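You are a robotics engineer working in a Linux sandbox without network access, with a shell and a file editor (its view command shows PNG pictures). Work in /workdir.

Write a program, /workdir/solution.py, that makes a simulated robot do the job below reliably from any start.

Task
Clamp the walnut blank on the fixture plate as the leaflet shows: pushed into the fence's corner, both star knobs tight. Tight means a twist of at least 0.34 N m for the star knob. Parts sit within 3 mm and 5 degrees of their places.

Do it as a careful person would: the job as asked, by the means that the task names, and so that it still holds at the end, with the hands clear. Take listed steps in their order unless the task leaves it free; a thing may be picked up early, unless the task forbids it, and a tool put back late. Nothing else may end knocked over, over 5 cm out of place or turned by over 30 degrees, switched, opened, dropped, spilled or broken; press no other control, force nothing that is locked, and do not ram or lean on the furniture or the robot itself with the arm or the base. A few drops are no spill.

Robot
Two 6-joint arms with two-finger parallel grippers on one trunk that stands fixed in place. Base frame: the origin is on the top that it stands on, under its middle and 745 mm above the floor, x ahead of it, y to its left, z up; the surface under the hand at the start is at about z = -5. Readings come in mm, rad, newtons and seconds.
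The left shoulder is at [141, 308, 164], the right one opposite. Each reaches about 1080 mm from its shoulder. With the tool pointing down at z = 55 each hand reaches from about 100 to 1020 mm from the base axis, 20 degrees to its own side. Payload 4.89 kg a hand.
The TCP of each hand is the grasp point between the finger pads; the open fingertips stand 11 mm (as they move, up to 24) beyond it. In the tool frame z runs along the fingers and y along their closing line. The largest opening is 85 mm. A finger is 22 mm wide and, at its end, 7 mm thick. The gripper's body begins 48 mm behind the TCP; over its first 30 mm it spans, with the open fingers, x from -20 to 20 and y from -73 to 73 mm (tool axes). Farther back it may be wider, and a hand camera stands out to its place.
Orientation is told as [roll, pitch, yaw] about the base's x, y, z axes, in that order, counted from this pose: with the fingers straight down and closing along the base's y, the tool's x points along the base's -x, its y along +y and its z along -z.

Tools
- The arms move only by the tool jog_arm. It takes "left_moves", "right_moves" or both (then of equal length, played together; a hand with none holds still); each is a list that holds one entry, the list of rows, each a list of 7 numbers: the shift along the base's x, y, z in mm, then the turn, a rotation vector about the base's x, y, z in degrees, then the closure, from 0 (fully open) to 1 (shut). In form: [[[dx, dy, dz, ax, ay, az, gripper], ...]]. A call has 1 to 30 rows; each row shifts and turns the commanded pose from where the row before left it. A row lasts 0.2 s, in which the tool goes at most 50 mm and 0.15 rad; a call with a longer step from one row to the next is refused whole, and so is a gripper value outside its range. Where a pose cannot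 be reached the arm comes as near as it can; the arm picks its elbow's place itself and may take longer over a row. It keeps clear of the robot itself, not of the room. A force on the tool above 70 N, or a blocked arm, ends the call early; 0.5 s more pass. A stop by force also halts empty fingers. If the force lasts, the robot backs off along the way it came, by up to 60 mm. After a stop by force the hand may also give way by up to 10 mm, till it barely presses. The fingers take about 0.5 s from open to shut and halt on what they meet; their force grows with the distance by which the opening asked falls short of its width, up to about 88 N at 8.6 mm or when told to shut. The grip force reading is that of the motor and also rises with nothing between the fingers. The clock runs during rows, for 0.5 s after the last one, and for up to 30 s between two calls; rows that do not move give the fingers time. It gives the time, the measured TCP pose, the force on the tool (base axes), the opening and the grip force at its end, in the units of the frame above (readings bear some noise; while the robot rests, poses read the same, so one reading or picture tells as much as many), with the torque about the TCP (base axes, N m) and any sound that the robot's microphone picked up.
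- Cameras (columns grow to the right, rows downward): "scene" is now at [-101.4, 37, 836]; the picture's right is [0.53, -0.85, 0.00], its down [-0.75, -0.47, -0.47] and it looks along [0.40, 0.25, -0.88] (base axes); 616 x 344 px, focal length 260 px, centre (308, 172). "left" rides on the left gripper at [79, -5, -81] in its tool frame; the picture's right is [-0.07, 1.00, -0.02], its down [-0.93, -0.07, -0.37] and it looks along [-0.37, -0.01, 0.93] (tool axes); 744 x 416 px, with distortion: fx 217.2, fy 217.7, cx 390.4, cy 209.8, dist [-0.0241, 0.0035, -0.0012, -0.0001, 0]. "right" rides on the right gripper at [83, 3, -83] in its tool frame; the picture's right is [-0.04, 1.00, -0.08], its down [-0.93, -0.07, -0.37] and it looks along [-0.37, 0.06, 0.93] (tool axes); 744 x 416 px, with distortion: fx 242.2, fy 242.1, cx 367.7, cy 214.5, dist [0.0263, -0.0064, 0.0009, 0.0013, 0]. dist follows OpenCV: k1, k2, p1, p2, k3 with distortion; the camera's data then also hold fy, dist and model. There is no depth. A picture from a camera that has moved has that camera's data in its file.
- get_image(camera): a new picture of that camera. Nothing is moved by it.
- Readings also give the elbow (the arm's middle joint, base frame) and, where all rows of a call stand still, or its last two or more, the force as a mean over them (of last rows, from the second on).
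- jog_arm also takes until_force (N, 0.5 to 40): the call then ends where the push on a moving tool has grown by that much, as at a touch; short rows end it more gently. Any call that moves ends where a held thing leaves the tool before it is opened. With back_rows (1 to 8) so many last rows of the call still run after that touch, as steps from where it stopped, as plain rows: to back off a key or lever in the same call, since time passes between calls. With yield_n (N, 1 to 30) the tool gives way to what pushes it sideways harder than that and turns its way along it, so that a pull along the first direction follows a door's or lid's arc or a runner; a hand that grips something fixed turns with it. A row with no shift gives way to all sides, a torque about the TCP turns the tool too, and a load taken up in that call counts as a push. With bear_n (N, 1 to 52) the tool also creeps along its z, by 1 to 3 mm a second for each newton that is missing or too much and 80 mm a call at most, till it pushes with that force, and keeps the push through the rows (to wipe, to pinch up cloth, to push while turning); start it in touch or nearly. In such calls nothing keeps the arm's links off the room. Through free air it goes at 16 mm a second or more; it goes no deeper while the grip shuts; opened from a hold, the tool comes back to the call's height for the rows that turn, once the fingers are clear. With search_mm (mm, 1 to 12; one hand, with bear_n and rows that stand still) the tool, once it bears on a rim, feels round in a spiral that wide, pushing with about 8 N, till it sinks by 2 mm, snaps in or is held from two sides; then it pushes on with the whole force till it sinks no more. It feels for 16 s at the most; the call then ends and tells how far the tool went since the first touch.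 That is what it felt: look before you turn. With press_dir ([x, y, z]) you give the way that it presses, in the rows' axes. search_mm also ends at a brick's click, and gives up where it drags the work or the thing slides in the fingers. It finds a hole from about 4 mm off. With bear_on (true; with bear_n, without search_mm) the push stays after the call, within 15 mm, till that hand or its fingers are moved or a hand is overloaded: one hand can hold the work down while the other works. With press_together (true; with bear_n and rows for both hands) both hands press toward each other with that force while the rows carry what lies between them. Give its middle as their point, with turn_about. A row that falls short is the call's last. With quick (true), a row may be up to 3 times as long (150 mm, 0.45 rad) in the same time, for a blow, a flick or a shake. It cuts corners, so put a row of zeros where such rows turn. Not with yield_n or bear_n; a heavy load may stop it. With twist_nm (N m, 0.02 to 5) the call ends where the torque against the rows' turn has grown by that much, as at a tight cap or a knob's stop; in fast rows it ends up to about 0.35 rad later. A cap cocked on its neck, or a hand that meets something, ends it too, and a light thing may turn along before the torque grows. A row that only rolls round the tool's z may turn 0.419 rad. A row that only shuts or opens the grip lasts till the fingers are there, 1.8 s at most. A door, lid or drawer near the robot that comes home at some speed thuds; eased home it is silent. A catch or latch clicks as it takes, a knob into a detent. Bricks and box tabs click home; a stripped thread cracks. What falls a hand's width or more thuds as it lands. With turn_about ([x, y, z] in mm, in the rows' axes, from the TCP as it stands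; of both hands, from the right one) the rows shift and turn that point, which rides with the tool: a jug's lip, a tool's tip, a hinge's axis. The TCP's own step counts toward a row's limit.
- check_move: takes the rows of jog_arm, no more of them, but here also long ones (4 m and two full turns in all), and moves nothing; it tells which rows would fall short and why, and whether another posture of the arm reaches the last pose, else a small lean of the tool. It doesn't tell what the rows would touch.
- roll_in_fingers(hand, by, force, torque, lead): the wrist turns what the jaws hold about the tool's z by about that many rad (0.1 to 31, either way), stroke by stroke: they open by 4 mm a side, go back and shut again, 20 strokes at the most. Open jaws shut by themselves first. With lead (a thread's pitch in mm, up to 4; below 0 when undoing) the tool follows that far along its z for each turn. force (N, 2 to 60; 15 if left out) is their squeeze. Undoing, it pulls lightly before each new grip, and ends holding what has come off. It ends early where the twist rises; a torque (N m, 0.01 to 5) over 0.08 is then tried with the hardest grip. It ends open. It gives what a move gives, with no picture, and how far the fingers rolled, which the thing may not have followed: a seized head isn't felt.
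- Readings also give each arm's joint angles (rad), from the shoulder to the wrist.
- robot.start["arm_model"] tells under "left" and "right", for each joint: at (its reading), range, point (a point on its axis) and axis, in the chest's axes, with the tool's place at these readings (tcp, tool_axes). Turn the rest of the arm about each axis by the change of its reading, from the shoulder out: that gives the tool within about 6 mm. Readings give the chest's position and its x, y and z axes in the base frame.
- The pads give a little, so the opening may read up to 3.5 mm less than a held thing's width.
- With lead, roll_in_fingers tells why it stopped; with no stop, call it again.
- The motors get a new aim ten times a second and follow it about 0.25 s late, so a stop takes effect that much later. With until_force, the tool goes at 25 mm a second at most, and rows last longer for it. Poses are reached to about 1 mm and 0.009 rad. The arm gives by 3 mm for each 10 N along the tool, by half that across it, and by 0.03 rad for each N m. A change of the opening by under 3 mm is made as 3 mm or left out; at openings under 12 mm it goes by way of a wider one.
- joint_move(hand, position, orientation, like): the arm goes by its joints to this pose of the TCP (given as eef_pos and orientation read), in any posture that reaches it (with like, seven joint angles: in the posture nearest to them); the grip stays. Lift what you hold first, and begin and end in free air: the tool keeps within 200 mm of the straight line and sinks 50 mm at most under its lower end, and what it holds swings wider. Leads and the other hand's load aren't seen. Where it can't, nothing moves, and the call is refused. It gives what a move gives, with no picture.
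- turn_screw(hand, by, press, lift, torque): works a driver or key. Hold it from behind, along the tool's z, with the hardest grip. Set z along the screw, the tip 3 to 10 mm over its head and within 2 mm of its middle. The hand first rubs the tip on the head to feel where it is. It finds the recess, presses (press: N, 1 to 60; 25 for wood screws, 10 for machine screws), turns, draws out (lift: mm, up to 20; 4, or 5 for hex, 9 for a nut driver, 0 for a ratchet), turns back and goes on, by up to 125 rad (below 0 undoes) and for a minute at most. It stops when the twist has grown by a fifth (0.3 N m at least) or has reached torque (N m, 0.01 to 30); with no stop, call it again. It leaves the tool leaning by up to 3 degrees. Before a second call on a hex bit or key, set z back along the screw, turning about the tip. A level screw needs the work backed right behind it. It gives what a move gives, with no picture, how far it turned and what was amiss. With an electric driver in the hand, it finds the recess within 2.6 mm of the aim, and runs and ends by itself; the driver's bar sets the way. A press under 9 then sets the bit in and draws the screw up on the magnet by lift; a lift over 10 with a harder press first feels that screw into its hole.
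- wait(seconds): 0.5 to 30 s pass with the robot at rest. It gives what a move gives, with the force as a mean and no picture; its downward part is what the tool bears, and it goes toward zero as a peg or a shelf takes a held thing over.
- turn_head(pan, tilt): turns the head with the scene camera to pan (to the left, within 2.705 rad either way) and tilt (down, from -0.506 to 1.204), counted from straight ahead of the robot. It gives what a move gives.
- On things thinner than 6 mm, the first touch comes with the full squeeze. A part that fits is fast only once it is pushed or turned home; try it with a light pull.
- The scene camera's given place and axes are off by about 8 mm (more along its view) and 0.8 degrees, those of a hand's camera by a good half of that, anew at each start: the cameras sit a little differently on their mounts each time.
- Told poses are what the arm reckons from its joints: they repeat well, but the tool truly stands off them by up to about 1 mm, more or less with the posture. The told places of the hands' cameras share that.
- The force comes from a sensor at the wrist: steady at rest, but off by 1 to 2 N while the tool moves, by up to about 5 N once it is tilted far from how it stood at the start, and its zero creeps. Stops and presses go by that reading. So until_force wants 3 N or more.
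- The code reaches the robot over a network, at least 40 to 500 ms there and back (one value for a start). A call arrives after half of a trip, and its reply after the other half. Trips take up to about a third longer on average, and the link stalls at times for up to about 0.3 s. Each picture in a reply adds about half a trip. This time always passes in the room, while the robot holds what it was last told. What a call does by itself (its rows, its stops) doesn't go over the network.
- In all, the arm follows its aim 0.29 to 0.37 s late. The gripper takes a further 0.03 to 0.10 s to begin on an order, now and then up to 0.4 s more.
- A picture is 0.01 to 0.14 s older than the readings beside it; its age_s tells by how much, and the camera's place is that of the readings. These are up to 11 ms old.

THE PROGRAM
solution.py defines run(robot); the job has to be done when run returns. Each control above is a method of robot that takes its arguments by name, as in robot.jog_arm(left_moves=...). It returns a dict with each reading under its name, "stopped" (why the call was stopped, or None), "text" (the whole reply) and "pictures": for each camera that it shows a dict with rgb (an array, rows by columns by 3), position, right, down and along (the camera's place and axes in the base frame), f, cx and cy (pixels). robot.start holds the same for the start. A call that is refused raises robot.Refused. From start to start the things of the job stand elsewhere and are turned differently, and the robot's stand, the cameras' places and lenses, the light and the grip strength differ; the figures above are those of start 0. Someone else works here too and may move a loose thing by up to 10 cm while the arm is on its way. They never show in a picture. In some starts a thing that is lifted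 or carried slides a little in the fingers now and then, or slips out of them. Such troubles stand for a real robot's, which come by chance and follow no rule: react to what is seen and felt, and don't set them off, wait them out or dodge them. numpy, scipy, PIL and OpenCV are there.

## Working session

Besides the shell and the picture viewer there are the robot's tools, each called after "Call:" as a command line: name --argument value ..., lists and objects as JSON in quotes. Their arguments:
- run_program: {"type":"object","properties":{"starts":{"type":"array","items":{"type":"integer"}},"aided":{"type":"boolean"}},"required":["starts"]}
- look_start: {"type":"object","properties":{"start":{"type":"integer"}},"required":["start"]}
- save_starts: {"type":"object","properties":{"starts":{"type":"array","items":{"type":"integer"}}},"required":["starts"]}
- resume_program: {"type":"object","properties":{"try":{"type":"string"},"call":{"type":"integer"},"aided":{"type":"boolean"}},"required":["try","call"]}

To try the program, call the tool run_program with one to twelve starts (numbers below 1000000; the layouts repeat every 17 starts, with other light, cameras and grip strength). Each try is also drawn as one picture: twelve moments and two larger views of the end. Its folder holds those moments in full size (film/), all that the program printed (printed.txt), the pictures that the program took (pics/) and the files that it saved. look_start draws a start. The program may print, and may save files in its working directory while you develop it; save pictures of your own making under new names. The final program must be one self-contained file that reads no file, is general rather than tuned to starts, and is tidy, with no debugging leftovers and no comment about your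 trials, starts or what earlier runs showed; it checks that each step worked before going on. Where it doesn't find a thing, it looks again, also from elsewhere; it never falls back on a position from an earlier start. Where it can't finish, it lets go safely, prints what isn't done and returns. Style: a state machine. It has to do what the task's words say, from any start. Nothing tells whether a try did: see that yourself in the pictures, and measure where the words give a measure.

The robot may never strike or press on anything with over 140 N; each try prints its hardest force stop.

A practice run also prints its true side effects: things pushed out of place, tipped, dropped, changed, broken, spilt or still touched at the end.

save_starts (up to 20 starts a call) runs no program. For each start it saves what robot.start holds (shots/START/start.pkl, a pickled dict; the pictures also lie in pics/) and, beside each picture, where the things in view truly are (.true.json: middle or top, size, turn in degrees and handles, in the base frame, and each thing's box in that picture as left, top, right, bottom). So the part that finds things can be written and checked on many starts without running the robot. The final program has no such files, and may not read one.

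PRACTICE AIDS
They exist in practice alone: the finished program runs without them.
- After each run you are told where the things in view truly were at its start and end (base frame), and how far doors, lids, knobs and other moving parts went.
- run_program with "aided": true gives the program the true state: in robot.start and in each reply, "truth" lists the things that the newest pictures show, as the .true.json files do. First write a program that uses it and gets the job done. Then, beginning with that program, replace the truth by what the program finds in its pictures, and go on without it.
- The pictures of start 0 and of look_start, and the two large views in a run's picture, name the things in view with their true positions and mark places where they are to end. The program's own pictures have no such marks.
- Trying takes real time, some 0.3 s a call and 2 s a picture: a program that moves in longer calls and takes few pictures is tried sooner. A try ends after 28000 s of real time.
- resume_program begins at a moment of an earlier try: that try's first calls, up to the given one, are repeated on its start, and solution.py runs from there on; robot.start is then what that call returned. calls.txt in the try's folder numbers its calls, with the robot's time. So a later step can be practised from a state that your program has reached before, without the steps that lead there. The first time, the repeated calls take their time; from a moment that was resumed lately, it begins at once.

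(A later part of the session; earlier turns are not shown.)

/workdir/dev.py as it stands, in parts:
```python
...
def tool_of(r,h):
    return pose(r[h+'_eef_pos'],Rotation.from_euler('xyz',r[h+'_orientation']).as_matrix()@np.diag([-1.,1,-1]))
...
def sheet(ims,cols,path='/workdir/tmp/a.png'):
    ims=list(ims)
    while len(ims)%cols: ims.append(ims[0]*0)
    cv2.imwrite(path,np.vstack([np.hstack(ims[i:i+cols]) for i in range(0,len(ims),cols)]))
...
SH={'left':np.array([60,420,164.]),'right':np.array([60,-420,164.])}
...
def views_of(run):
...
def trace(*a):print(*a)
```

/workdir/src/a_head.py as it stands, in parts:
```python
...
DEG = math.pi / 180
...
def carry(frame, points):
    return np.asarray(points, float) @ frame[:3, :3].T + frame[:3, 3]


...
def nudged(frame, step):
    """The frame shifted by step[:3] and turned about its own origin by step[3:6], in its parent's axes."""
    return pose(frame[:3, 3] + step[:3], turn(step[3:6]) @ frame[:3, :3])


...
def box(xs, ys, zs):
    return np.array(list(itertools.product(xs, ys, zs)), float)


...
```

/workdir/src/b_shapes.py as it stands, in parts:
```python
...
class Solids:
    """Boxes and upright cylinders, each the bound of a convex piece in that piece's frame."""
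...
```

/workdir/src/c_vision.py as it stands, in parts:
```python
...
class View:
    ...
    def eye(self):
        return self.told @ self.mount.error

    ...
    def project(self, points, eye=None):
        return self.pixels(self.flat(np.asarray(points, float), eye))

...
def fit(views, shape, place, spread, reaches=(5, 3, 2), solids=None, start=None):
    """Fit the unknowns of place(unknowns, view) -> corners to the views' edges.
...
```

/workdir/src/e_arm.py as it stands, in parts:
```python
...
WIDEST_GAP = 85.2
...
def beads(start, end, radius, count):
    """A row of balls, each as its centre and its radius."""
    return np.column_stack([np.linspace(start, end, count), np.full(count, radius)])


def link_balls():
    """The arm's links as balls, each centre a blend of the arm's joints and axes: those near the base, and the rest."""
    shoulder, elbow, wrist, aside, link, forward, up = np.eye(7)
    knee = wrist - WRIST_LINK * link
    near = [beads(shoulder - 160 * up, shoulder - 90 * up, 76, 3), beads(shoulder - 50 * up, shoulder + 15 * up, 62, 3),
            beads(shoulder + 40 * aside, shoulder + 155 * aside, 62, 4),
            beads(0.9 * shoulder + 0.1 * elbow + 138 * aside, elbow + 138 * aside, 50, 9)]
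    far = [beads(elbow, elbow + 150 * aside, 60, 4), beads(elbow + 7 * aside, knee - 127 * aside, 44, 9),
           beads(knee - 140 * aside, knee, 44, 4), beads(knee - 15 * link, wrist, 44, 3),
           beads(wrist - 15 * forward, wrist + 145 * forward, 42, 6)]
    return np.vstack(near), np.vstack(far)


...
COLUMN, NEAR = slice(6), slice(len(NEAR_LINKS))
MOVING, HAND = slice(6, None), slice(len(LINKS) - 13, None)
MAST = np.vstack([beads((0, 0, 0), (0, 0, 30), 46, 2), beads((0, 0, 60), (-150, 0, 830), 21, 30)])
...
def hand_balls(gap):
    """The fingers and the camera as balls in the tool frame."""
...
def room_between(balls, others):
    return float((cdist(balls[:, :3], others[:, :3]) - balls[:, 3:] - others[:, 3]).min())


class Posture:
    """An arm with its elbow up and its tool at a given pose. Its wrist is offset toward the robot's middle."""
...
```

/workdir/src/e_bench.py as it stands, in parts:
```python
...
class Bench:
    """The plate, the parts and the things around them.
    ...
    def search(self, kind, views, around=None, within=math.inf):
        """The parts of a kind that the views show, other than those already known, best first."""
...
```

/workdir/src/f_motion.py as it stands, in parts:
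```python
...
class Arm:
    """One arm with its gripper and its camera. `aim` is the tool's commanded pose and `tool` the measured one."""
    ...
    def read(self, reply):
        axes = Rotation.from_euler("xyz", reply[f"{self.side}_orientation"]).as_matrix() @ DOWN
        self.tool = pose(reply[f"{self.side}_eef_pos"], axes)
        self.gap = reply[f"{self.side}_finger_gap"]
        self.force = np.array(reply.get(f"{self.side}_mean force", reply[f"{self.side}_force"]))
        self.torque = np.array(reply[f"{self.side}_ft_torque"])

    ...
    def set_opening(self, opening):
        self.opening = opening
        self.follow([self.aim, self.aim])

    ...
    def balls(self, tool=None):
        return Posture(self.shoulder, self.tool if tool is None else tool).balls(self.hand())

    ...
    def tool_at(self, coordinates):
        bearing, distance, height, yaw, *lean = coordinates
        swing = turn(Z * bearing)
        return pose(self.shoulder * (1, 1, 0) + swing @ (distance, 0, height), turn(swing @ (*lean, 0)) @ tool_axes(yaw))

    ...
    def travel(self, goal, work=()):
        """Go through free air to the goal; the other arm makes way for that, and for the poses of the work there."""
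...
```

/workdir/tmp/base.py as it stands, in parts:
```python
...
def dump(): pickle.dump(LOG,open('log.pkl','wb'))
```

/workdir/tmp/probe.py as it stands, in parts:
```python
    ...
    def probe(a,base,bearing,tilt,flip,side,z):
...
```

View /workdir/start0/pics/000_scene.png

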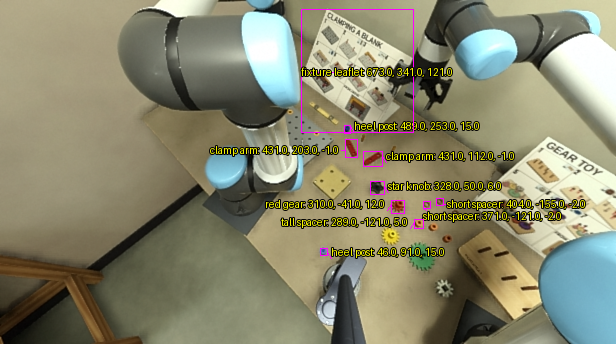

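```bash
cd /workdir && cat > tmp/a.py <<'E'
from dev import *
for run,a,b in(('runs/019_start2',450,495),('runs/019_start13',400,445)):
    log=pickle.load(open(run+'/tap.pkl','rb'))
    for i in range(a,b,2):
        n,k,o=log[i]
        if n!='jog_arm':continue
        h='left' if 'left_moves' in k else 'right'
        print(i,h,np.round(85.2*(1-k[h+'_moves'][0][-1][6]),1),o[h+'_finger_gap'],o[h+'_gripper_force'],np.array(o[h+'_eef_pos']),np.array(o[h+'_orientation'])*57.3,o[h+'_force'],o[h+'_ft_torque'])
E
./py tmp/a.py; ls runs/019_start2 runs/019_start2/film; grep -n "turning\|stroke" runs/019_start2/trace.txt | tail -22
```

```text
450 left 58.2 58.1 0.0 [310.6 390.2  70. ] [ 0.    0.17 84.57] [0.7, -0.2, -0.3] [0.05, 0.11, 0.0]
452 left 56.7 58.1 0.0 [309.  388.4 103.9] [  0.11   0.23 138.72] [0.7, -0.5, 0.0] [0.12, 0.12, 0.0]
454 left 44.7 47.2 17.6 [309.3 388.8  70.1] [  0.    -0.23 138.61] [-0.6, -0.7, 4.3] [0.1, 0.08, 0.02]
456 left 44.7 47.2 16.7 [309.3 388.9  70. ] [  0.11  -0.23 133.34] [0.5, -0.2, 2.6] [0.06, 0.12, 0.16]
458 left 44.7 47.6 17.1 [309.3 389.1  69.8] [  0.11  -0.17 127.21] [-0.4, -0.8, 2.9] [0.18, -0.07, 0.2]
460 left 44.7 47.6 17.5 [309.3 389.2  69.7] [  0.23  -0.23 121.3 ] [3.3, 0.4, 0.3] [0.0, 0.4, 0.23]
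462 left 44.7 47.6 17.8 [309.3 389.2  69.7] [  0.23  -0.23 115.52] [-0.7, -0.7, 2.8] [0.09, -0.11, 0.28]
464 left 44.7 47.6 17.5 [309.3 389.4  69.6] [  0.11  -0.4  109.39] [1.8, -0.5, -0.5] [0.13, 0.17, 0.34]
466 left 44.7 47.6 17.9 [309.3 389.6  69.5] [ -0.11  -0.4  103.6 ] [4.3, 1.5, -0.3] [0.11, 0.09, 0.35]
468 left 44.7 47.6 18.3 [309.3 389.5  69.1] [-0.23 -0.23 97.41] [4.8, 2.8, 0.4] [0.06, 0.03, 0.37]
470 left 44.7 48.0 19.3 [309.5 389.3  69. ] [-0.11 -0.29 91.62] [3.5, 1.3, 0.2] [0.12, -0.09, 0.39]
472 left 44.7 48.0 19.2 [309.6 389.3  69. ] [-0.11 -0.17 85.61] [5.4, 1.4, -0.7] [0.16, 0.18, 0.36]
474 left 44.7 48.0 19.7 [309.8 389.1  69. ] [-0.17 -0.29 79.59] [5.5, 1.6, -0.3] [0.02, 0.19, 0.33]
476 left 44.7 48.0 20.0 [309.9 389.1  69.1] [-0.11 -0.29 73.4 ] [4.9, 1.8, 0.2] [0.13, 0.07, 0.35]
478 left 44.7 48.4 20.8 [310.  388.7  69.1] [-0.11 -0.23 67.44] [5.0, 1.4, 0.3] [0.08, 0.12, 0.3]
480 left 44.7 48.4 20.6 [310.1 388.4  69.1] [-0.29 -0.17 61.71] [7.4, -1.0, -0.4] [0.05, 0.06, 0.33]
482 left 44.7 48.4 20.4 [309.8 387.7  69.1] [-0.17 -0.23 55.52] [6.0, -3.3, -0.1] [0.04, 0.04, 0.34]
484 left 44.7 48.0 21.1 [310.1 388.   69.1] [-0.29 -0.4  49.51] [6.7, -1.5, -1.1] [-0.02, 0.02, 0.33]
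486 left 44.7 48.0 20.0 [310.3 388.1  69.2] [-0.29 -0.23 43.61] [8.1, -1.5, -0.7] [0.17, 0.08, 0.35]
488 left 44.7 48.0 19.0 [309.9 387.7  69.1] [-0.29 -0.11 37.13] [8.8, -4.9, -0.4] [0.02, -0.11, 0.29]
490 left 44.7 47.2 16.5 [309.6 387.3  69.3] [-0.52 -0.4  31.23] [8.7, -6.2, -0.5] [0.05, -0.01, 0.25]
492 left 44.7 47.2 16.5 [308.5 386.8  69.3] [-0.23 -0.23 25.73] [4.7, -6.4, 0.2] [-0.02, 0.05, 0.35]
494 left 44.7 47.6 17.7 [307.3 387.1  69.3] [-0.29  0.   19.83] [2.0, -9.8, 1.1] [0.2, 0.15, 0.38]
400 right 60.1 60.0 0.1 [304.7 139.2  74.6] [-0.11 -0.17 74.89] [-0.1, -0.2, 0.3] [0.01, -0.01, 0.0]
402 right 58.6 60.0 0.1 [305.4 138.  110.7] [  0.    -0.17 165.31] [0.0, 0.0, 0.0] [0.0, 0.0, -0.02]
404 right 46.6 49.2 16.9 [303.5 138.   73.5] [ -0.17   0.23 165.31] [-0.1, -0.3, 0.8] [0.06, -0.03, 0.01]
406 right 46.6 49.2 17.5 [303.4 138.1  73.5] [ -0.23   0.23 159.81] [-0.4, -0.2, 0.8] [0.03, -0.06, 0.2]
408 right 46.6 49.2 17.0 [303.3 138.3  73.5] [ -0.11   0.17 153.91] [-0.8, -0.8, 1.2] [0.08, -0.07, 0.25]
410 right 46.6 49.2 17.3 [303.2 138.4  73.4] [ -0.06   0.17 148.01] [0.1, -0.1, 0.3] [0.01, 0.02, 0.32]
412 right 46.6 49.2 16.9 [303.3 138.5  73.5] [ -0.11   0.23 141.99] [-0.2, 0.2, 0.8] [-0.06, -0.04, 0.36]
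414 right 46.6 49.2 17.5 [303.2 138.7  73.5] [ -0.11   0.29 136.14] [0.0, 0.3, 0.4] [-0.02, 0.0, 0.39]
416 right 46.6 49.6 19.3 [303.2 139.2  73.4] [ -0.11   0.17 130.01] [0.3, 0.8, 0.3] [0.04, -0.02, 0.46]
418 right 46.6 50.0 21.7 [303.3 140.   73.4] [ -0.11   0.23 124.11] [-0.2, 2.0, 0.3] [0.08, -0.11, 0.43]
420 right 46.6 50.0 22.0 [303.7 140.2  73.4] [ -0.23   0.11 118.04] [0.7, 1.8, 0.1] [0.04, -0.03, 0.45]
422 right 46.6 50.0 22.6 [304.7 139.5  73.4] [ -0.29   0.29 112.02] [3.8, 1.0, 0.0] [-0.01, -0.05, 0.4]
424 right 46.6 50.0 22.4 [304.7 140.6  73.3] [ -0.11   0.   106.35] [3.7, 4.8, 0.1] [0.1, -0.06, 0.42]
426 right 46.6 49.6 20.3 [305.2 140.1  73.6] [-0.29  0.   99.82] [5.7, 4.2, 0.0] [0.11, -0.2, 0.34]
428 right 46.6 49.2 16.9 [305.7 139.8  73.7] [-0.23  0.   93.86] [5.9, 1.7, 0.4] [0.0, 0.01, 0.37]
430 right 46.6 49.6 19.7 [305.4 139.8  73.6] [-0.4   0.   88.13] [5.6, 2.3, 0.1] [-0.01, -0.02, 0.48]
432 right 46.6 50.0 21.9 [305.2 138.8  73.4] [-0.17  0.11 82.  ] [4.7, -0.1, -0.3] [0.02, -0.05, 0.41]
434 right 46.6 50.0 22.6 [304.9 140.   73.4] [-0.4   0.23 76.32] [3.3, 2.2, 0.2] [0.04, -0.02, 0.43]
436 right 46.6 50.0 22.4 [304.7 139.9  73.4] [-0.17  0.11 70.02] [2.3, 1.3, 0.3] [0.05, -0.08, 0.41]
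438 right 46.6 50.0 21.9 [303.7 138.8  73.5] [-0.23  0.29 64.12] [0.6, -4.1, 0.6] [0.04, 0.01, 0.39]
440 right 46.6 49.6 18.7 [303.6 139.7  73.6] [ 0.    0.11 57.87] [-0.7, -0.4, 0.7] [0.05, 0.08, 0.26]
442 right 46.6 49.2 17.4 [303.7 139.8  73.8] [ 0.   0.  52.2] [0.3, 0.3, 0.0] [-0.01, -0.1, 0.48]
444 right 46.6 50.0 20.8 [304.1 139.7  73.2] [ 0.    0.   46.18] [1.6, -0.6, -0.5] [0.08, 0.06, 0.5]
runs/019_start2:
calls.txt
film
film.png
pics
printed.txt
solution.py
tap.pkl
trace.txt

runs/019_start2/film:
00_0s.png
01_34s.png
02_77s.png
03_119s.png
04_202s.png
05_286s.png
06_357s.png
07_512s.png
08_715s.png
09_886s.png
10_1042s.png
11_1213s.png
235:[315] turning left 7 0
236:[321] stroke False -252 0.15 [ 4.9 -3.   0.2] [0.17 0.21 0.04] 7.033838910863604
237:[327] stroke False -252 0.15 [ 2.6 -2.7  0.4] [-0.09  0.03  0.04] 6.158092281807551
238:[333] stroke False -252 0.15 [ 3.9 -2.9  0.3] [0.16 0.13 0.03] 5.283934200744834
239:[339] stroke False -252 0.15 [ 5.7 -2.1  1.1] [0.03 0.39 0.04] 4.4091792889846495
240:[345] stroke False -252 0.15 [ 4.9 -3.4  0.8] [0.14 0.28 0.02] 3.533826655822377
241:[351] stroke False -252 0.15 [ 4.5 -3.   0.4] [0.19 0.22 0.02] 2.658079659074776
242:[357] stroke False -252 0.15 [ 4.8 -3.7  0. ] [0.29 0.28 0.03] 1.7839228272852914
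243:[363] stroke False -252 0.15 [ 5.  -2.3  0.1] [0.13 0.17 0.02] 0.9095665937778996
244:[369] stroke False -252 0.15 [ 4.5 -2.9  0.4] [0.17 0.18 0.08] 0.03461352710501231
245:[374] stroke True -22 0.15 [3.1 0.3 0. ] [ 0.12  0.39 -0.18] -0.839745234888472
267:[401] turning left 7 0
268:[408] stroke False -252 0.15 [ 0.8 -0.6  1. ] [0.13 0.16 0.04] 7.468338848849424
269:[414] stroke False -252 0.15 [ 2.2 -0.9 -1.3] [0.19 0.17 0.  ] 6.594180367314497
270:[420] stroke False -252 0.15 [ 4.  -3.6  0.3] [0.15 0.08 0.03] 5.720023553230721
271:[426] stroke False -252 0.15 [ 3.9 -3.8  0.1] [0.26 0.09 0.02] 4.843877829404509
272:[432] stroke False -252 0.15 [ 5.  -4.   0.4] [0.27 0.23 0.01] 3.969322415847085
273:[438] stroke False -252 0.15 [ 4.6 -2.1  0. ] [0.04 0.12 0.03] 3.0945650533270133
274:[444] stroke False -252 0.15 [ 5.2 -2.9 -0.3] [0.09 0.24 0.03] 2.2202042912239612
275:[449] stroke True -36 0.15 [-0.5 -0.4  2. ] [ 0.07 -0.02 -0.12] 1.3454505349953827
278:[451] turning left 7 0
280:[496] turning left 7 0
```

```bash
cd /workdir && cat > tmp/show.py <<'E'
import sys,pickle,numpy as np,glob
np.set_printoptions(precision=1,suppress=True,linewidth=160)
run=glob.glob('runs/'+sys.argv[1])[0];log=pickle.load(open(run+'/tap.pkl','rb'))
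for i in range(int(sys.argv[2]),int(sys.argv[3])+1):
    n,k,o=log[i]
    if n!='jog_arm':print(i,n);continue
    h='left' if 'left_moves' in k else 'right';R=np.array(k[h+'_moves'][0])
    print(i,h[0],len(R),R[:,:6].sum(0),{a:b for a,b in k.items() if 'moves' not in a} or '','op %.1f'%(85.2*(1-R[-1,6])),o[h+'_finger_gap'],o[h+'_gripper_force'],o[h+'_eef_pos'],np.array(o[h+'_orientation'])*57.3,o[h+'_force'],o[h+'_ft_torque'][2],(o['stopped'] or '')[:40])
E
python3 tmp/show.py 019_start13 303 324; grep -n "^\[3[012][0-9]\]" runs/019_start13/trace.txt | cut -c1-150; python3 tmp/show.py 019_start1 104 107
```

```text
303 l 30 [  -0.1   -0.5   -0.8    0.     0.  -222.4] {'twist_nm': 0.2} op 48.1 50.0 15.2 [314.3, 254.3, 80.4] [  -0.1    0.  -137.5] [-7.4, 2.9, -0.7] 0.04 
304 l 4 [ -0.1   0.1  -0.1  -0.    0.  -29.6] {'twist_nm': 0.2} op 48.1 50.0 15.8 [314.3, 254.4, 80.3] [  -0.2   -0.3 -167. ] [-5.9, 1.9, -0.6] 0.04 
305 l 2 [0. 0. 0. 0. 0. 0.]  op 60.1 60.0 0.0 [314.3, 254.4, 80.3] [  -0.1   -0.3 -167.1] [0.2, -0.3, -0.7] 0.02 
306 l 30 [  1.   -0.1   0.1   0.   -0.2 222.3]  op 60.1 60.0 0.0 [318.0, 254.3, 81.4] [ 0.1  0.3 55.3] [-1.0, -0.5, 0.1] 0.0 
307 l 4 [-0.   0.   0.   0.   0.  29.6]  op 60.1 60.0 0.1 [318.0, 254.3, 81.3] [ 0.2  0.3 84.6] [-0.8, -0.6, 0.1] 0.01 
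308 l 2 [0. 0. 0. 0. 0. 0.]  op 48.1 50.0 16.0 [314.8, 254.5, 80.8] [ 0.8  0.1 84.6] [-10.4, 2.2, 0.3] -0.01 
309 l 30 [  -0.6   -0.1   -0.8    0.     0.  -222.4] {'twist_nm': 0.2} op 48.1 50.0 16.3 [314.2, 254.0, 80.0] [  -0.5    0.  -137.7] [-8.9, 1.1, 0.4] 0.05 
310 l 4 [  0.1   0.2  -0.1   0.    0.  -29.6] {'twist_nm': 0.2} op 48.1 50.0 16.4 [314.1, 254.2, 79.9] [  -0.3   -0.1 -167. ] [-8.4, 0.4, 0.7] 0.04 
311 l 2 [0. 0. 0. 0. 0. 0.]  op 60.1 60.0 0.1 [314.0, 254.2, 79.9] [  -0.4   -0.2 -167. ] [0.3, -1.0, 0.3] 0.0 
312 l 30 [  1.1  -0.   -0.3  -0.1  -0.2 222.2]  op 60.1 60.0 0.1 [318.2, 254.0, 80.7] [ 0.4  0.3 55.1] [-0.9, -0.3, -1.0] 0.01 
313 l 4 [ 0.   0.   0.  -0.  -0.  29.6]  op 60.1 60.0 0.1 [318.3, 254.0, 80.6] [ 0.4  0.3 84.6] [0.3, -0.5, -0.7] 0.0 
314 l 2 [0. 0. 0. 0. 0. 0.]  op 48.1 49.2 4.9 [316.2, 254.2, 80.4] [ 1.   0.3 84.5] [-6.3, -1.8, 1.1] -0.02 stopped in row 2 (left hand): the held t
315 l 30 [  -1.2    0.5   -0.8   -0.     0.  -222.4] {'twist_nm': 0.2} op 48.1 49.2 4.1 [314.3, 255.6, 79.2] [   0.4    0.1 -137.3] [-5.0, 1.8, -3.7] 0.04 
316 l 4 [  0.3   0.2  -0.1   0.   -0.  -29.6] {'twist_nm': 0.2} op 48.1 49.6 4.3 [315.0, 255.7, 79.0] [   0.5    0.1 -167.3] [-5.9, 0.9, -4.6] 0.04 
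317 l 2 [0. 0. 0. 0. 0. 0.]  op 60.1 60.0 0.2 [315.0, 255.7, 78.9] [   0.5    0.1 -167.3] [-0.6, -0.2, -0.8] 0.0 
318 l 30 [  0.4  -1.3  -0.4   0.6   0.3 222.4]  op 60.1 60.0 0.1 [317.6, 254.2, 79.8] [ 0.2  0.1 55.2] [-0.2, -1.0, -0.7] 0.0 
319 l 4 [-0.   0.   0.   0.  -0.  29.6]  op 60.1 60.0 0.0 [317.7, 254.6, 80.7] [ 0.3  0.1 84.8] [-0.4, -0.7, 0.2] 0.01 
320 l 2 [0. 0. 0. 0. 0. 0.]  op 48.1 49.2 5.8 [314.0, 254.1, 79.2] [ 0.5  0.1 84.8] [-8.7, 0.6, 0.1] 0.0 stopped in row 2 (left hand): the held t
321 l 30 [   2.7   -0.8   -0.8    0.    -0.  -222.4] {'twist_nm': 0.2} op 48.1 49.6 5.6 [314.3, 255.6, 78.9] [ 0.7  0.2 57.7] [-4.4, 2.5, -0.4] -0.04 stopped in row 5 (left hand): the held t
322 l 2 [0. 0. 0. 0. 0. 0.]  op 60.1 60.0 0.1 [314.2, 255.7, 78.8] [ 0.7  0.2 57.9] [0.2, -0.2, -0.9] 0.0 
323 l 3 [ 0.   0.  32.2  0.   0.   0. ]  op 60.1 60.0 0.1 [315.0, 255.1, 111.5] [ 0.5  0.1 58.3] [1.2, -0.5, -0.7] 0.0 
324 r 9 [   3.8  130.5 -189.4   -0.1    0.   -48.2]  op 60.1 59.6 0.1 [110.0, -23.3, 111.3] [-0.1  0.2 31.6] [0.2, -0.3, 0.3] -0.01 
228:[304] stroke False -252 -0.07 [-5.9  1.9 -0.6] [0.03 0.18 0.04] 7.361996008385066
229:[310] stroke False -252 -0.07 [-8.4  0.4  0.7] [0.19 0.15 0.04] 6.488621509873443
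230:[316] stroke False -252 -0.47 [-5.9  0.9 -4.6] [ 0.11 -0.07  0.04] 5.614856615483308
231:[321] stroke True -27 -0.47 [-4.4  2.5 -0.4] [ 0.1   0.04 -0.04] 4.740502894631842
232:[323] -- CHOOSE right star knob
233:[323] grasp right 1.7 0 [111.96 -22.74   6.04]
234:[323] -- APPROACH right star knob
235:[326] sight knob 0.91 [2.04 0.19 0.   0.   0.   0.02]
236:[326] -- PICK right star knob
237:[329] sight knob 0.88 [-0.25 -0.05  0.    0.    0.    0.02]
104 get_image
105 l 2 [0. 0. 0. 0. 0. 0.]  op 6.3 11.2 26.3 [516.5, 592.5, 46.4] [ 0.2 -0.1 26.3] [0.1, -0.4, 0.2] 0.0 
106 l 9 [ 0.   0.  99.3  0.   0.   0. ]  op 6.3 11.2 27.5 [515.5, 592.0, 144.7] [ 0.2  0.  26.3] [0.0, -0.6, -0.8] -0.03 
107 l 12 [ -78.6 -178.     0.5   -0.1   -0.3   -2.4]  op 6.3 6.5 0.1 [479.8, 481.2, 144.4] [ 0.  -0.5 24.7] [-0.5, -0.6, -0.3] -0.04 stopped in row 8 (left hand): the held t
```

```bash
cd /workdir && grep "^\[\(18[0-9]\|19[0-9]\|20[0-9]\|21[01]\)\]" runs/019_start2/trace.txt | cut -c1-130; python3 tmp/show.py 019_start2 188 208 | cut -c1-200; cat > tmp/a.py <<'E'
from dev import *
V,P,sc,log=views_of('runs/019_start2')
ims=[]
for i in V:
    if 165<=i<=205:
        v=V[i];c=v.project(carry(v.tool,(0,0,25)));ims.append(cv2.resize(v.raw[int(c[1])-60:int(c[1])+60,int(c[0])-60:int(c[0])+60,::-1],(360,360),interpolation=cv2.INTER_CUBIC)[::-1,::-1].copy());cv2.putText(ims[-1],str(i),(5,20),0,.6,(0,255,255))
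sheet(ims,4)
E
./py tmp/a.py
```

```text
[180] -- CHECK left heel post
[182] plate 0.92 [ 0.22  0.16 -0.24 -0.   -0.   -0.  ]
[182] check 0.84 [ 0.07 -0.21  0.    0.    0.    0.  ]
[182] -- CHOOSE right heel post
[182] grasp left 3.5 16 [434.56 402.4   10.38]
[182] -- APPROACH right heel post
[185] sight post 0.84 [0.14 0.08 0.   0.   0.   0.  ]
[185] -- PICK right heel post
[188] sight post 0.76 [ 0.38 -0.24  0.    0.    0.    0.  ]
[189] closed -0.05 [-0.35  1.1   0.28  0.08  0.13 -0.11] [0.97 0.29 1.85]
[190] grip -0.05
[190] -- PLACE right heel post
[191] grip -0.05
[194] grip -0.05
[194] held 0.47 [-0.    0.26  0.    0.    0.    0.  ]
[194] slid 0.83 [-0.    0.37 -0.03  0.   -7.39  0.01]
[194] plate 0.9 [ 0.36  0.15 -0.21 -0.   -0.    0.02]
[195] above [ 0.53  0.26 16.27 -0.12 -0.28 -0.3 ]
[196] lower True [ 0.23 -0.24 11.97 -0.12 -0.28 -0.25] [2.  0.9 1.8]
[198] SEARCHED [-0.27 -4.24  9.27  0.77 -0.43 -0.52] [1.7 0.3 1. ]
[200] SEARCHED [-0.27  4.76  5.97  0.71 -0.47 -0.21] [1.1 0.  0.7]
[200] grip -0.45
[203] grip -0.45
[203] held 0.54 [ 1.07 -0.02  0.    0.    0.    0.01]
[203] slid 0.57 [ 0.   -0.07  6.7   0.    4.9  -0.  ]
[203] plate 0.87 [ 0.09  0.16 -0.22 -0.   -0.    0.01]
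[204] above [ 0.18 -0.14 17.01 -0.11 -0.1  -0.23]
[205] lower True [ 0.48 -0.04  5.71 -0.11 -0.1  -0.23] [1.8 0.2 1.8]
[207] SEARCHED [-9.92  0.36 -0.19 -0.01  0.17 -0.17] [2.9 0.6 2.4]
[209] -- CHECK right heel post
[211] plate 0.86 [ 0.16  0.25 -0.04 -0.   -0.    0.01]
[211] check 0.49 [-0.22  0.23 -0.    0.    0.    0.  ]
[211] -- CHOOSE left clamp arm
[211] grasp left 0.8 0 [358.37 161.66  -5.3 ]
[211] -- APPROACH left clamp arm
188 get_image
189 l 2 [0. 0. 0. 0. 0. 0.]  op 14.9 19.9 23.3 [439.3, 404.7, 30.9] [ 0.1 16.1 16.4] [0.7, 0.4, 1.8] 0.01 
190 l 8 [ 0.  0. 94.  0.  0.  0.]  op 14.9 19.9 23.6 [438.9, 404.2, 124.7] [ 0.1 16.1 16.4] [1.3, -0.8, 1.1] -0.06 
191 l 7 [-161.5  -12.8    0.     0.2    0.1  -37.2]  op 14.9 19.9 23.3 [277.4, 391.6, 124.2] [ -0.2  16.4 -20.7] [1.3, 0.0, 0.4] 0.02 
192 l 17 [  0.1  -0.  -68.    0.   -0.1  -0.1] {'until_force': 6} op 14.9 19.9 24.0 [277.4, 391.6, 56.6] [ -0.1  16.3 -20.6] [1.0, 0.3, 1.4] 0.03 
193 wait
194 get_image
195 l 1 [ 2.5 -1.  -4.1  2.7  6.9 -0.1]  op 14.9 19.9 22.8 [280.5, 390.8, 52.3] [  0.   23.3 -21.1] [1.8, 0.5, 1.5] 0.07 
196 l 10 [ -0.3  -0.1 -18.9   0.1   0.1   0.2] {'until_force': 6} op 14.9 19.9 23.5 [280.2, 390.3, 48.0] [  0.   23.3 -21. ] [2.0, 0.9, 1.8] 0.07 stopped in row 5 (left hand): the force 
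197 l 3 [0. 0. 0. 0. 0. 0.] {'search_mm': 3, 'bear_n': 8} op 14.9 19.9 22.7 [279.3, 385.9, 45.6] [  0.9  23.6 -20.9] [2.1, 0.6, 0.5] 0.07 stopped in row 3 (left hand): it sank an
198 l 7 [  0.    0.  -12.1   0.    0.    0. ] {'until_force': 6} op 14.9 19.5 22.7 [279.7, 386.3, 45.3] [  1.   23.5 -20.9] [1.7, 0.3, 1.0] 0.04 stopped in row 3 (left hand): the force 
199 l 3 [0. 0. 0. 0. 0. 0.] {'search_mm': 3, 'bear_n': 8} op 14.9 19.5 22.7 [279.3, 395.0, 43.7] [  0.7  23.8 -20.6] [-1.5, -1.6, 11.7] 0.09 
200 l 6 [  0.    0.  -10.2   0.    0.    0. ] {'until_force': 6} op 14.9 19.5 23.3 [279.7, 395.3, 42.0] [  0.9  23.4 -20.6] [1.1, 0.0, 0.7] 0.03 stopped in row 4 (left hand): the force 
201 l 4 [ 0.3 -4.8 13.5 -0.7  0.5  0.2] {'until_force': 6} op 14.9 19.5 22.9 [280.4, 391.1, 56.7] [  0.2  23.9 -20.4] [1.9, 0.0, 0.6] 0.02 
202 wait
203 get_image
204 l 1 [ 0.4 -0.6 -4.1 -0.1 -0.1 -0.2]  op 14.9 19.5 22.9 [280.8, 390.1, 52.6] [ -0.1  23.5 -21. ] [1.2, 0.4, 1.1] 0.04 
205 l 10 [ -0.1   0.1 -19.2   0.1   0.    0.1] {'until_force': 6} op 14.9 19.5 22.4 [281.1, 390.2, 41.3] [ -0.1  23.5 -21. ] [1.8, 0.2, 1.8] 0.05 stopped in row 8 (left hand): the force 
206 l 3 [0. 0. 0. 0. 0. 0.] {'search_mm': 3, 'bear_n': 8} op 14.9 19.5 21.8 [271.5, 391.4, 35.3] [  0.   23.8 -21.1] [5.8, 0.1, 7.4] 0.08 
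207 l 2 [ 0.   0.  -2.2  0.   0.   0. ] {'until_force': 6} op 14.9 19.5 22.2 [270.7, 390.6, 35.4] [ -0.1  23.8 -21. ] [2.9, 0.6, 2.4] 0.05 stopped in row 2 (left hand): the force 
208 l 2 [0. 0. 0. 0. 0. 0.]  op 29.9 29.6 0.0 [270.6, 390.5, 35.4] [ -0.1  23.8 -21. ] [2.4, 0.5, 1.0] 0.06 
```

View /workdir/tmp/a.png

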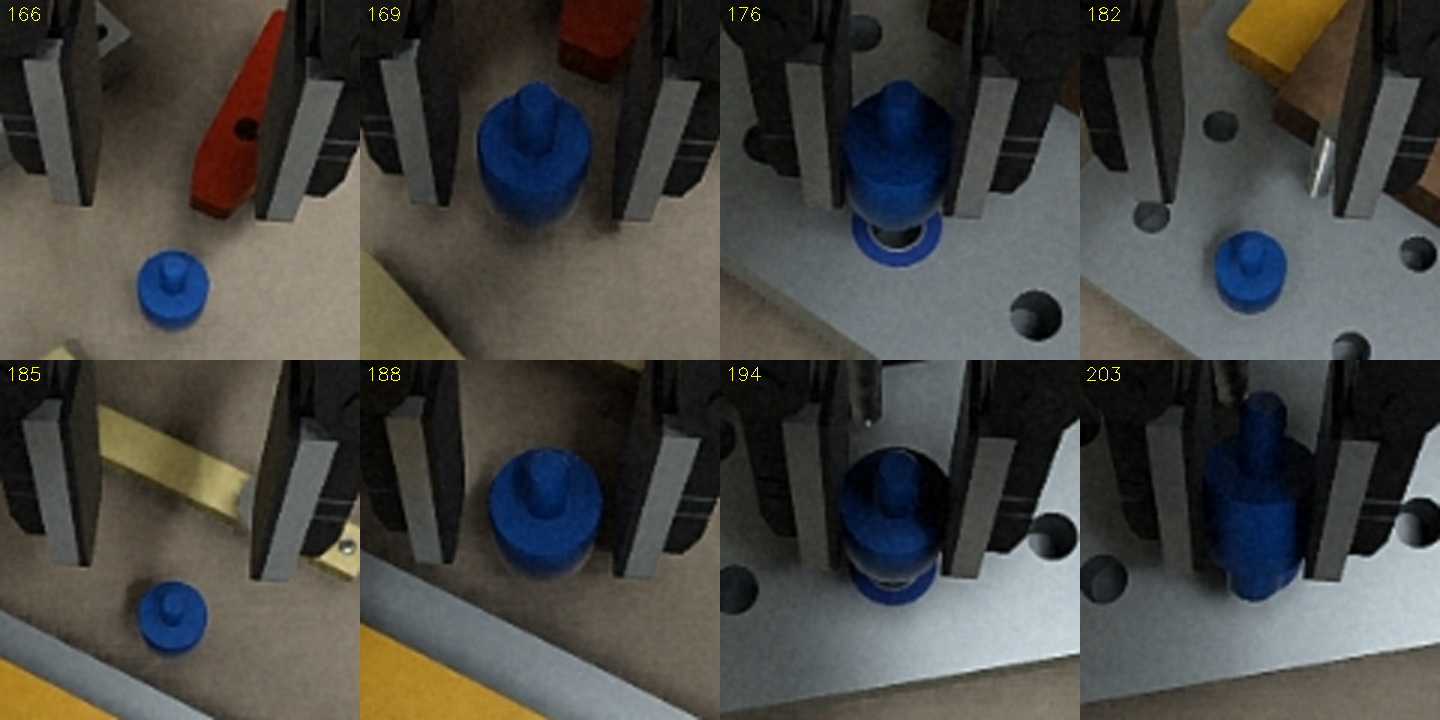

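```bash
cd /workdir
cat > tmp/refusals.py <<'E'
from dev import *
names=['base']*3+['shoulder']*3+['lift']*4+['upper']*9+['elbow']*4+['fore']*9+['w1']*4+['w2']*3+['body']*6
def nm(i):
    if i<len(names):return names[i]
    j=i-len(names);return 'cam' if j>=52 else ['pad','back','knuck'][int(j%26>=15)+int(j%26>=21)]
def near(A,B,ia,ib):
    D=cdist(A[ia,:3],B[ib,:3])-A[ia,3:]-B[ib,3];out={}
    for a,b in zip(*np.unravel_index(np.argsort(D,axis=None),D.shape)):
        out.setdefault(nm(np.arange(len(A))[ia][a])+'-'+nm(np.arange(len(B))[ib][b]),round(D[a,b]))
        if len(out)>3:break
    return out
for run in sorted(sum((glob.glob('runs/%s*'%a) for a in sys.argv[1:]),[])):
    log=pickle.load(open(run+'/tap.pkl','rb'));last=None
    for i,(n,k,o) in enumerate(log):
        m=re.search(r'(\w+) hand out of reach.*?row (\d+): (.*?);',o.get('text',''))
        if m and n=='jog_arm' and int(m[2])>1:
            h=m[1];g='left' if h=='right' else 'right';t=tool_of(last,h)
            for r in k[h+'_moves'][0][:int(m[2])]:t=nudged(t,np.r_[r[:3],np.multiply(r[3:6],DEG)])
            A=Posture(SH[h],t).balls(hand_balls(round(o[h+'_finger_gap'])));B=Posture(SH[g],tool_of(o,g)).balls(hand_balls(round(o[g+'_finger_gap'])))
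            print(run[5:],i,h,m[3][-12:],t[:3,3].round(),'end',tool_of(o,h)[:3,3].round(),'self',near(A,A,HAND,NEAR),'other',near(A,B,MOVING,slice(None)),'mast',round(room_between(A,MAST)))
        if 'left_eef_pos' in o:last=o
E
./py tmp/refusals.py 019 015 016 | sed "s/'//g"; cat tmp/probe.py | head -30
```

```text
019_start13 162 left robots body [217. 452. 304.] end [218. 458. 305.] self {pad-lift: 74, back-lift: 79, pad-upper: 86, back-upper: 91} other {elbow-knuck: 153, upper-knuck: 162, elbow-body: 166, upper-body: 180} mast 12
019_start15 31 left robots body [144. 244. 195.] end [139. 252. 208.] self {pad-lift: 26, back-lift: 27, knuck-lift: 37, knuck-upper: 69} other {knuck-knuck: 376, knuck-back: 389, knuck-pad: 391, cam-knuck: 395} mast 190
019_start3 104 right robots body [160. 361.  88.] end [160. 361.  96.] self {w2-upper: 285, w1-upper: 298, body-upper: 386, knuck-upper: 461} other {pad-base: 24, back-base: 30, body-shoulder: 39, knuck-base: 40} mast 63
019_start6 181 right robots body [174. 419.  90.] end [175. 420.  95.] self {w2-upper: 283, w1-upper: 298, body-upper: 400, knuck-upper: 414} other {pad-base: 23, back-base: 29, body-shoulder: 37, knuck-base: 40} mast 35
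019_start6 187 right robots body [177. 419.  87.] end [177. 418.  92.] self {w2-upper: 283, w1-upper: 298, body-upper: 398, knuck-upper: 424} other {pad-base: 20, back-base: 26, knuck-base: 40, pad-shoulder: 42} mast 55
019_start6 194 left robots body [179. 418.  84.] end [180. 418.  88.] self {pad-base: 18, back-base: 26, pad-shoulder: 39, cam-lift: 40} other {elbow-w2: 303, elbow-body: 305, upper-w2: 325, upper-body: 327} mast 175
019_start6 201 right robots body [180. 418.  81.] end [181. 418.  87.] self {w2-upper: 283, w1-upper: 298, body-upper: 400, knuck-upper: 410} other {pad-base: 19, back-base: 27, pad-shoulder: 42, cam-shoulder: 46} mast 86
019_start6 209 left robots body [180. 418.  84.] end [180. 419.  88.] self {pad-base: 19, back-base: 26, pad-shoulder: 41, back-shoulder: 46} other {elbow-w2: 304, elbow-body: 305, upper-w2: 326, upper-body: 327} mast 176
019_start6 217 right robots body [177. 420.  87.] end [177. 420.  93.] self {w2-upper: 283, w1-upper: 298, body-upper: 399, knuck-upper: 400} other {pad-base: 23, back-base: 30, knuck-base: 45, pad-shoulder: 46} mast 49
019_start9 99 right he other arm [295. 477. 140.] end [294. 473. 141.] self {w2-upper: 284, w1-upper: 298, body-upper: 390, cam-upper: 418} other {knuck-upper: 41, w2-upper: 45, knuck-lift: 46, body-upper: 47} mast 58
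import re,pickle
def run(robot):
    b=Bench();L,R=Arm(robot,'left',b),Arm(robot,'right',b);L.partner=R;R.partner=L
    b.deck=100;b.tall=Solids([(np.eye(4),box((900,1000),(-2000,2000),(0,2000)))]);out=[]
    def probe(a,base,bearing,tilt,flip,side,z):
        def T(d):
            ax=turn(Z*(bearing+side)*DEG)@turn(Y*tilt*DEG)@turn(Z*flip*DEG)@DOWN
            return pose(base*(1,1,0)+turn(Z*bearing*DEG)@(d,0,z),ax)
        ds=list(range(220,75,-5));P=[a.aim,shifted(T(300),Z*100)]+[T(d) for d in ds]
        rows=[[*w[:3].tolist(),*(w[3:]/DEG).tolist(),.7] for w in map(way_between,P,P[1:])]
        t=robot.check_move(**{a.side+'_moves':[rows]})['text']
        bad=[int(x) for x in re.findall(r'row (\d+)',t)];k=min(bad) if bad else 31
        d=ds[max(k-3,0)];po=Posture(a.shoulder,T(d));B=po.balls(hand_balls(25));O=B[NEAR] if base is a.shoulder else a.partner.balls()
        H=B[HAND];mine=next((e for e in ds if a.freedom(T(e),hand_balls(25))[0]<0),0)
        trace(a.side,bearing,tilt,flip,side,'row',k,'last ok',d,'mine',mine+5,'pads %.0f knuckle %.0f cam %.0f body %.0f'%tuple(room_between(H[m],O) for m in(H[:,3]<6,(H[:,3]>6)&(H[:,3]<20.5),H[:,3]==21,H[:,3]>30)),t[t.find('row %d'%k):][:110].replace('\n',' '))
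    for tilt,flip,side in[(35,0,0),(35,180,0),(45,0,0),(45,180,0),(55,180,0),(45,180,-30),(45,180,30),(55,180,-45),(55,180,45),(65,180,0)]:probe(R,R.shoulder,60,tilt,flip,side,35)
    R.move([pose((330,-420,330),DOWN)])
    for tilt,flip,side in[(15,180,0),(25,180,0),(35,180,0),(45,180,0),(35,180,30)]:probe(L,R.shoulder,60,tilt,flip,side,35)
```

```bash
cd /workdir && python3 - <<'E'
import re
p='src/e_arm.py';s=open(p).read()
s=s.replace("""    near = [beads(shoulder - 160 * up, shoulder - 90 * up, 76, 3), beads(shoulder - 50 * up, shoulder + 15 * up, 62, 3),
            beads""","""    near = [beads(shoulder - 100 * up, shoulder + 20 * up, 61, 6),
            beads""")
open(p,'w').write(s)
E
cat > tmp/probe2.py <<'E'
import re,pickle
def run(robot):
    b=Bench();L,R=Arm(robot,'left',b),Arm(robot,'right',b);L.partner=R;R.partner=L
    b.deck=150;b.tall=Solids([(np.eye(4),box((620,1000),(-2000,2000),(0,2000))),(np.eye(4),box((-2000,2000),(850,2000),(0,2000)))]);out=[];rng=np.random.default_rng(1)
    def rooms(a,t):
        po=Posture(a.shoulder,t)
        if not po.in_reach or t[2,3]<10 or t[2,2]>-.45:return None
        B=po.balls(hand_balls(round(a.gap)))
        return np.array([room_between(B[HAND],B[NEAR]),room_between(B[MOVING],a.partner.balls()),room_between(B,MAST)+10])
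    def probes(a,want):
        want=list(want)
        for _ in range(3000):
            if not any(want):break
            g=rng.uniform((-250,-500,0),(500,500,600));w=np.r_[g-a.aim[:3,3],rng.normal(size=3)*(.45,.45,1.2)]
            s0=None
            for s in np.arange(0,1.5,.02):
                r=rooms(a,nudged(a.aim,w*s))
                if r is None:break
                if r.min()>65:s0=s
                if r.min()<0:break
            if r is None or r.min()>0 or not s0 or not want[r.argmin()]:continue
            want[r.argmin()]-=1
            P=[a.aim]+[nudged(a.aim,w*u) for u in np.linspace(s0,s,30)]
            rows=[[*w[:3].tolist(),*(w[3:]/DEG).tolist(),1-a.opening/WIDEST_GAP] for w in map(way_between,P,P[1:])]
            t=robot.check_move(**{a.side+'_moves':[rows]})['text']
            out.append(dict(side=a.side,P=P[1:],text=t,gap=a.gap,other=a.partner.tool,ogap=a.partner.gap))
    L.set_opening(30);R.set_opening(60)
    def at(a,be,d,h):
        try:a.travel(a.tool_at([be*DEG,d,h,be*DEG,0,0]))
        except Setback as e:trace(e)
    at(R,30,400,300);at(L,-20,380,300);probes(L,(25,15,15));probes(R,(25,15,15))
    at(R,-20,300,300);at(L,-55,400,220);probes(L,(10,25,25))
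    at(L,20,300,300);at(R,55,400,220);probes(R,(10,25,25))
    pickle.dump(out,open('probe.pkl','wb'))
E
./build tmp/probe2.py
```

```text
(no output)
```

Call:
run_program --starts '[0]'

```text
start 0: the program ran to its end; ended at 69 s after 238 calls; force stops 0; side effects: none; picture: runs/020_start0/film.png
truly, at the start (base frame, mm): corner fence middle [498.0, 606.0, 0.0], turned -106.0 degrees; walnut blank middle [401.0, 698.0, 3.0], turned 83.0 degrees; locating pin middle [484.0, 181.0, 14.0], turned 125.0 degrees; heel post middle [46.0, 91.0, 15.0], turned 105.0 degrees; clamp arm middle [431.0, 203.0, -1.0], turned -38.0 degrees; thick washer middle [526.0, 414.0, 5.0], turned 168.0 degrees; locating pin middle [499.0, 64.0, 14.0], turned 31.0 degrees; heel post middle [489.0, 253.0, 15.0], turned -160.0 degrees; clamp arm middle [431.0, 112.0, -1.0], turned 66.0 degrees; thick washer middle [509.0, 336.0, 5.0], turned 168.0 degrees; star knob middle [328.0, 50.0, 6.0], turned 145.0 degrees; fixture leaflet middle [673.0, 341.0, 121.0], turned -102.0 degrees; red gear middle [310.0, -41.0, 12.0], turned 148.0 degrees; short spacer middle [371.0, -121.0, -2.0], turned 153.0 degrees; short spacer middle [404.0, -155.0, -2.0], turned -149.0 degrees; tall spacer middle [289.0, -121.0, 5.0], turned -164.0 degrees
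truly, at the end (base frame, mm): corner fence middle [498.0, 606.0, 0.0], turned -106.0 degrees; walnut blank middle [401.0, 698.0, 3.0], turned 83.0 degrees; locating pin middle [484.0, 181.0, 14.0], turned 125.0 degrees; heel post middle [46.0, 91.0, 15.0], turned 105.0 degrees; clamp arm middle [431.0, 203.0, -1.0], turned -38.0 degrees; thick washer middle [526.0, 414.0, 5.0], turned 168.0 degrees; locating pin middle [499.0, 64.0, 14.0], turned 31.0 degrees; heel post middle [489.0, 253.0, 15.0], turned -160.0 degrees; clamp arm middle [431.0, 112.0, -1.0], turned 66.0 degrees; thick washer middle [509.0, 336.0, 5.0], turned 168.0 degrees; star knob middle [328.0, 50.0, 6.0], turned 145.0 degrees; star knob middle [193.0, 361.0, 6.0], turned -165.0 degrees; tall spacer middle [289.0, -121.0, 5.0], turned -164.0 degrees; red gear middle [310.0, -41.0, 12.0], turned 148.0 degrees; tall spacer middle [303.0, -165.0, 5.0], turned 168.0 degrees; yellow gear middle [205.0, -63.0, 12.0], turned -143.0 degrees
```

```bash
cd /workdir && cat > tmp/a.py <<'E'
import sys;sys.argv=sys.argv[:1]
exec(open('tmp/refusals.py').read())
import collections
S=collections.defaultdict(list);MM=[]
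for p in pickle.load(open('runs/020_start0/probe.pkl','rb')):
    h=p['side'];g='left' if h=='right' else 'right';m=re.search(r'row (\d+): (.*?);',p['text']);k=int(m[1])-1 if m else None
    if k==0:S['first'].append(m[2][-10:]);continue
    t=p['P'][k-1 if k else -1];A=Posture(SH[h],t).balls(hand_balls(round(p['gap'])));B=Posture(SH[g],p['other']).balls(hand_balls(round(p['ogap'])))
    c=[(v,'s '+n) for n,v in near(A,A,HAND,NEAR).items()]+[(v,'o '+n) for n,v in near(A,B,MOVING,slice(None)).items()]
    D=cdist(A[:,:3],MAST[:,:3])-A[:,3:]-MAST[:,3];a,b=np.unravel_index(D.argmin(),D.shape)
    if m and 'meet' not in m[2]:S['odd'].append(m[2]);continue
    if D.min()+10<min(c)[0]:MM.append((round(A[a,2]),round(D.min()),nm(a),(A[a,:2]-MAST[b,:2]).round().tolist(),'' if m else 'ok'))
    else:S[min(c)[1]].append(str(min(c)[0])+('' if m else 'ok'))
for k in sorted(S):print(k,*sorted(S[k])[:24])
print(' | '.join(' '.join(map(str,m)).replace('.0','') for m in sorted(MM)))
E
./py tmp/a.py
```

```text
o back-upper 36
o body-body 2
o body-elbow 21 23 29 31 33 33 33 36 36 37 38 42 42 42 43 43 46 52
o body-fore 13
o body-knuck 1 1
o body-lift 24 5
o body-upper -2ok 12 24 26 46 47
o body-w2 -2 -2ok -4 -7 11 3 6 9
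o cam-elbow 11 38
o cam-lift 10 18 22
o cam-upper 15 24 27 36
o knuck-body 9
o knuck-elbow 33 34 41 46
o knuck-knuck -4ok
o knuck-lift 11 12 24 38 8
o knuck-upper 0 21 22 29 33 34 36 47
o pad-lift 22 32
o w2-elbow 18 22 22 23 24 24 30 35
o w2-knuck -2ok
o w2-upper 12 12 23 9
o w2-w2 -1ok
s back-lift 17 18 26 27
s cam-lift -1ok 10 10 10 11 14 17 18 21 21 25 6 7 8 8 8 9
s cam-shoulder 17
s knuck-lift 13 16 17 20 26 27 28 30 7
s knuck-shoulder 17
s pad-lift 10 10 14 15 15 16 17 17 18 19 19 20 20 20 20 21 21 22 22 23 23 23 24 24
s pad-shoulder 14 24 24
-1 -4 pad [24, 39]  | 54 -3 pad [36, -18]  | 64 0 pad [35, -4]  | 80 11 pad [24, 25]  | 154 7 knuck [39, -15]  | 185 4 knuck [37, 0]  | 193 0 knuck [17, -33]  | 210 4 knuck [23, -30]  | 218 -1 knuck [28, -23]  | 218 0 back [26, 2]  | 220 1 cam [43, -1]  | 224 2 knuck [25, 30]  | 234 31 cam [69, 15]  | 238 4 cam [27, -32]  | 241 -7 body [25, -50]  | 248 2 knuck [39, 1]  | 258 -4 body [58, 3]  | 265 0 pad [20, -10]  | 266 -5 cam [36, -3]  | 270 -7 cam [6, -35]  | 273 0 pad [22, 9]  | 273 1 cam [22, -36]  | 273 2 knuck [37, -14]  | 278 -4 knuck [31, -10]  | 281 -2 body [47, -37]  | 284 -5 body [47, -33]  | 285 -1 pad [19, -7]  | 302 -9 w2 [56, 10]  | 303 -5 knuck [16, -27]  | 306 -12 cam [27, 11] ok | 328 -9 w2 [56, -9]  | 329 -2 knuck [35, 5]  | 331 -6 knuck [27, -15]  | 333 -11 w1 [44, -31] ok | 334 -5 back [18, 6]  | 335 -5 cam [31, 17]  | 347 -6 cam [30, 20]  | 348 -11 w2 [48, 13]  | 354 -6 cam [18, -31]  | 357 -3 back [9, 21]  | 363 -11 w2 [41, 34]  | 371 10 elbow [-63, 65]  | 400 -14 cam [20, 19]  | 406 -19 cam [22, -5] ok | 409 6 elbow [-37, -79]  | 410 -6 knuck [33, -9]  | 413 1 elbow [-27, 77]  | 415 23 w2 [87, 9]  | 416 -11 w2 [49, 20]  | 419 -12 w2 [51, -5] ok | 422 -10 body [43, -25]  | 423 -14 w1 [46, 12]  | 424 2 elbow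 [56, 59]  | 427 8 elbow [63, 60]  | 428 -3 knuck [33, 8]  | 429 -11 w2 [49, 21]  | 443 -10 w2 [53, -6] ok | 443 -6 body [30, 47]  | 451 -5 body [52, -16]  | 479 -10 w2 [15, -53]  | 479 -8 w2 [50, 18]  | 484 -10 body [23, 48]  | 495 -1 body [56, -24]  | 496 -7 knuck [27, 1]  | 519 33 w2 [81, -56]  | 530 -11 cam [22, -21] ok | 534 -10 knuck [25, 10] ok | 552 2 body [61, 16]  | 556 -14 w2 [48, 1] ok | 556 -9 cam [-3, -32]  | 560 -15 body [36, 32]  | 598 -10 body [16, 50] ok | 640 18 knuck [44, 33]  | 661 -13 body [37, 29]  | 678 -12 body [35, 36] ok | 707 -11 body [28, -42] ok | 728 -15 body [48, -1] ok | 729 -13 w2 [48, -21] ok
```

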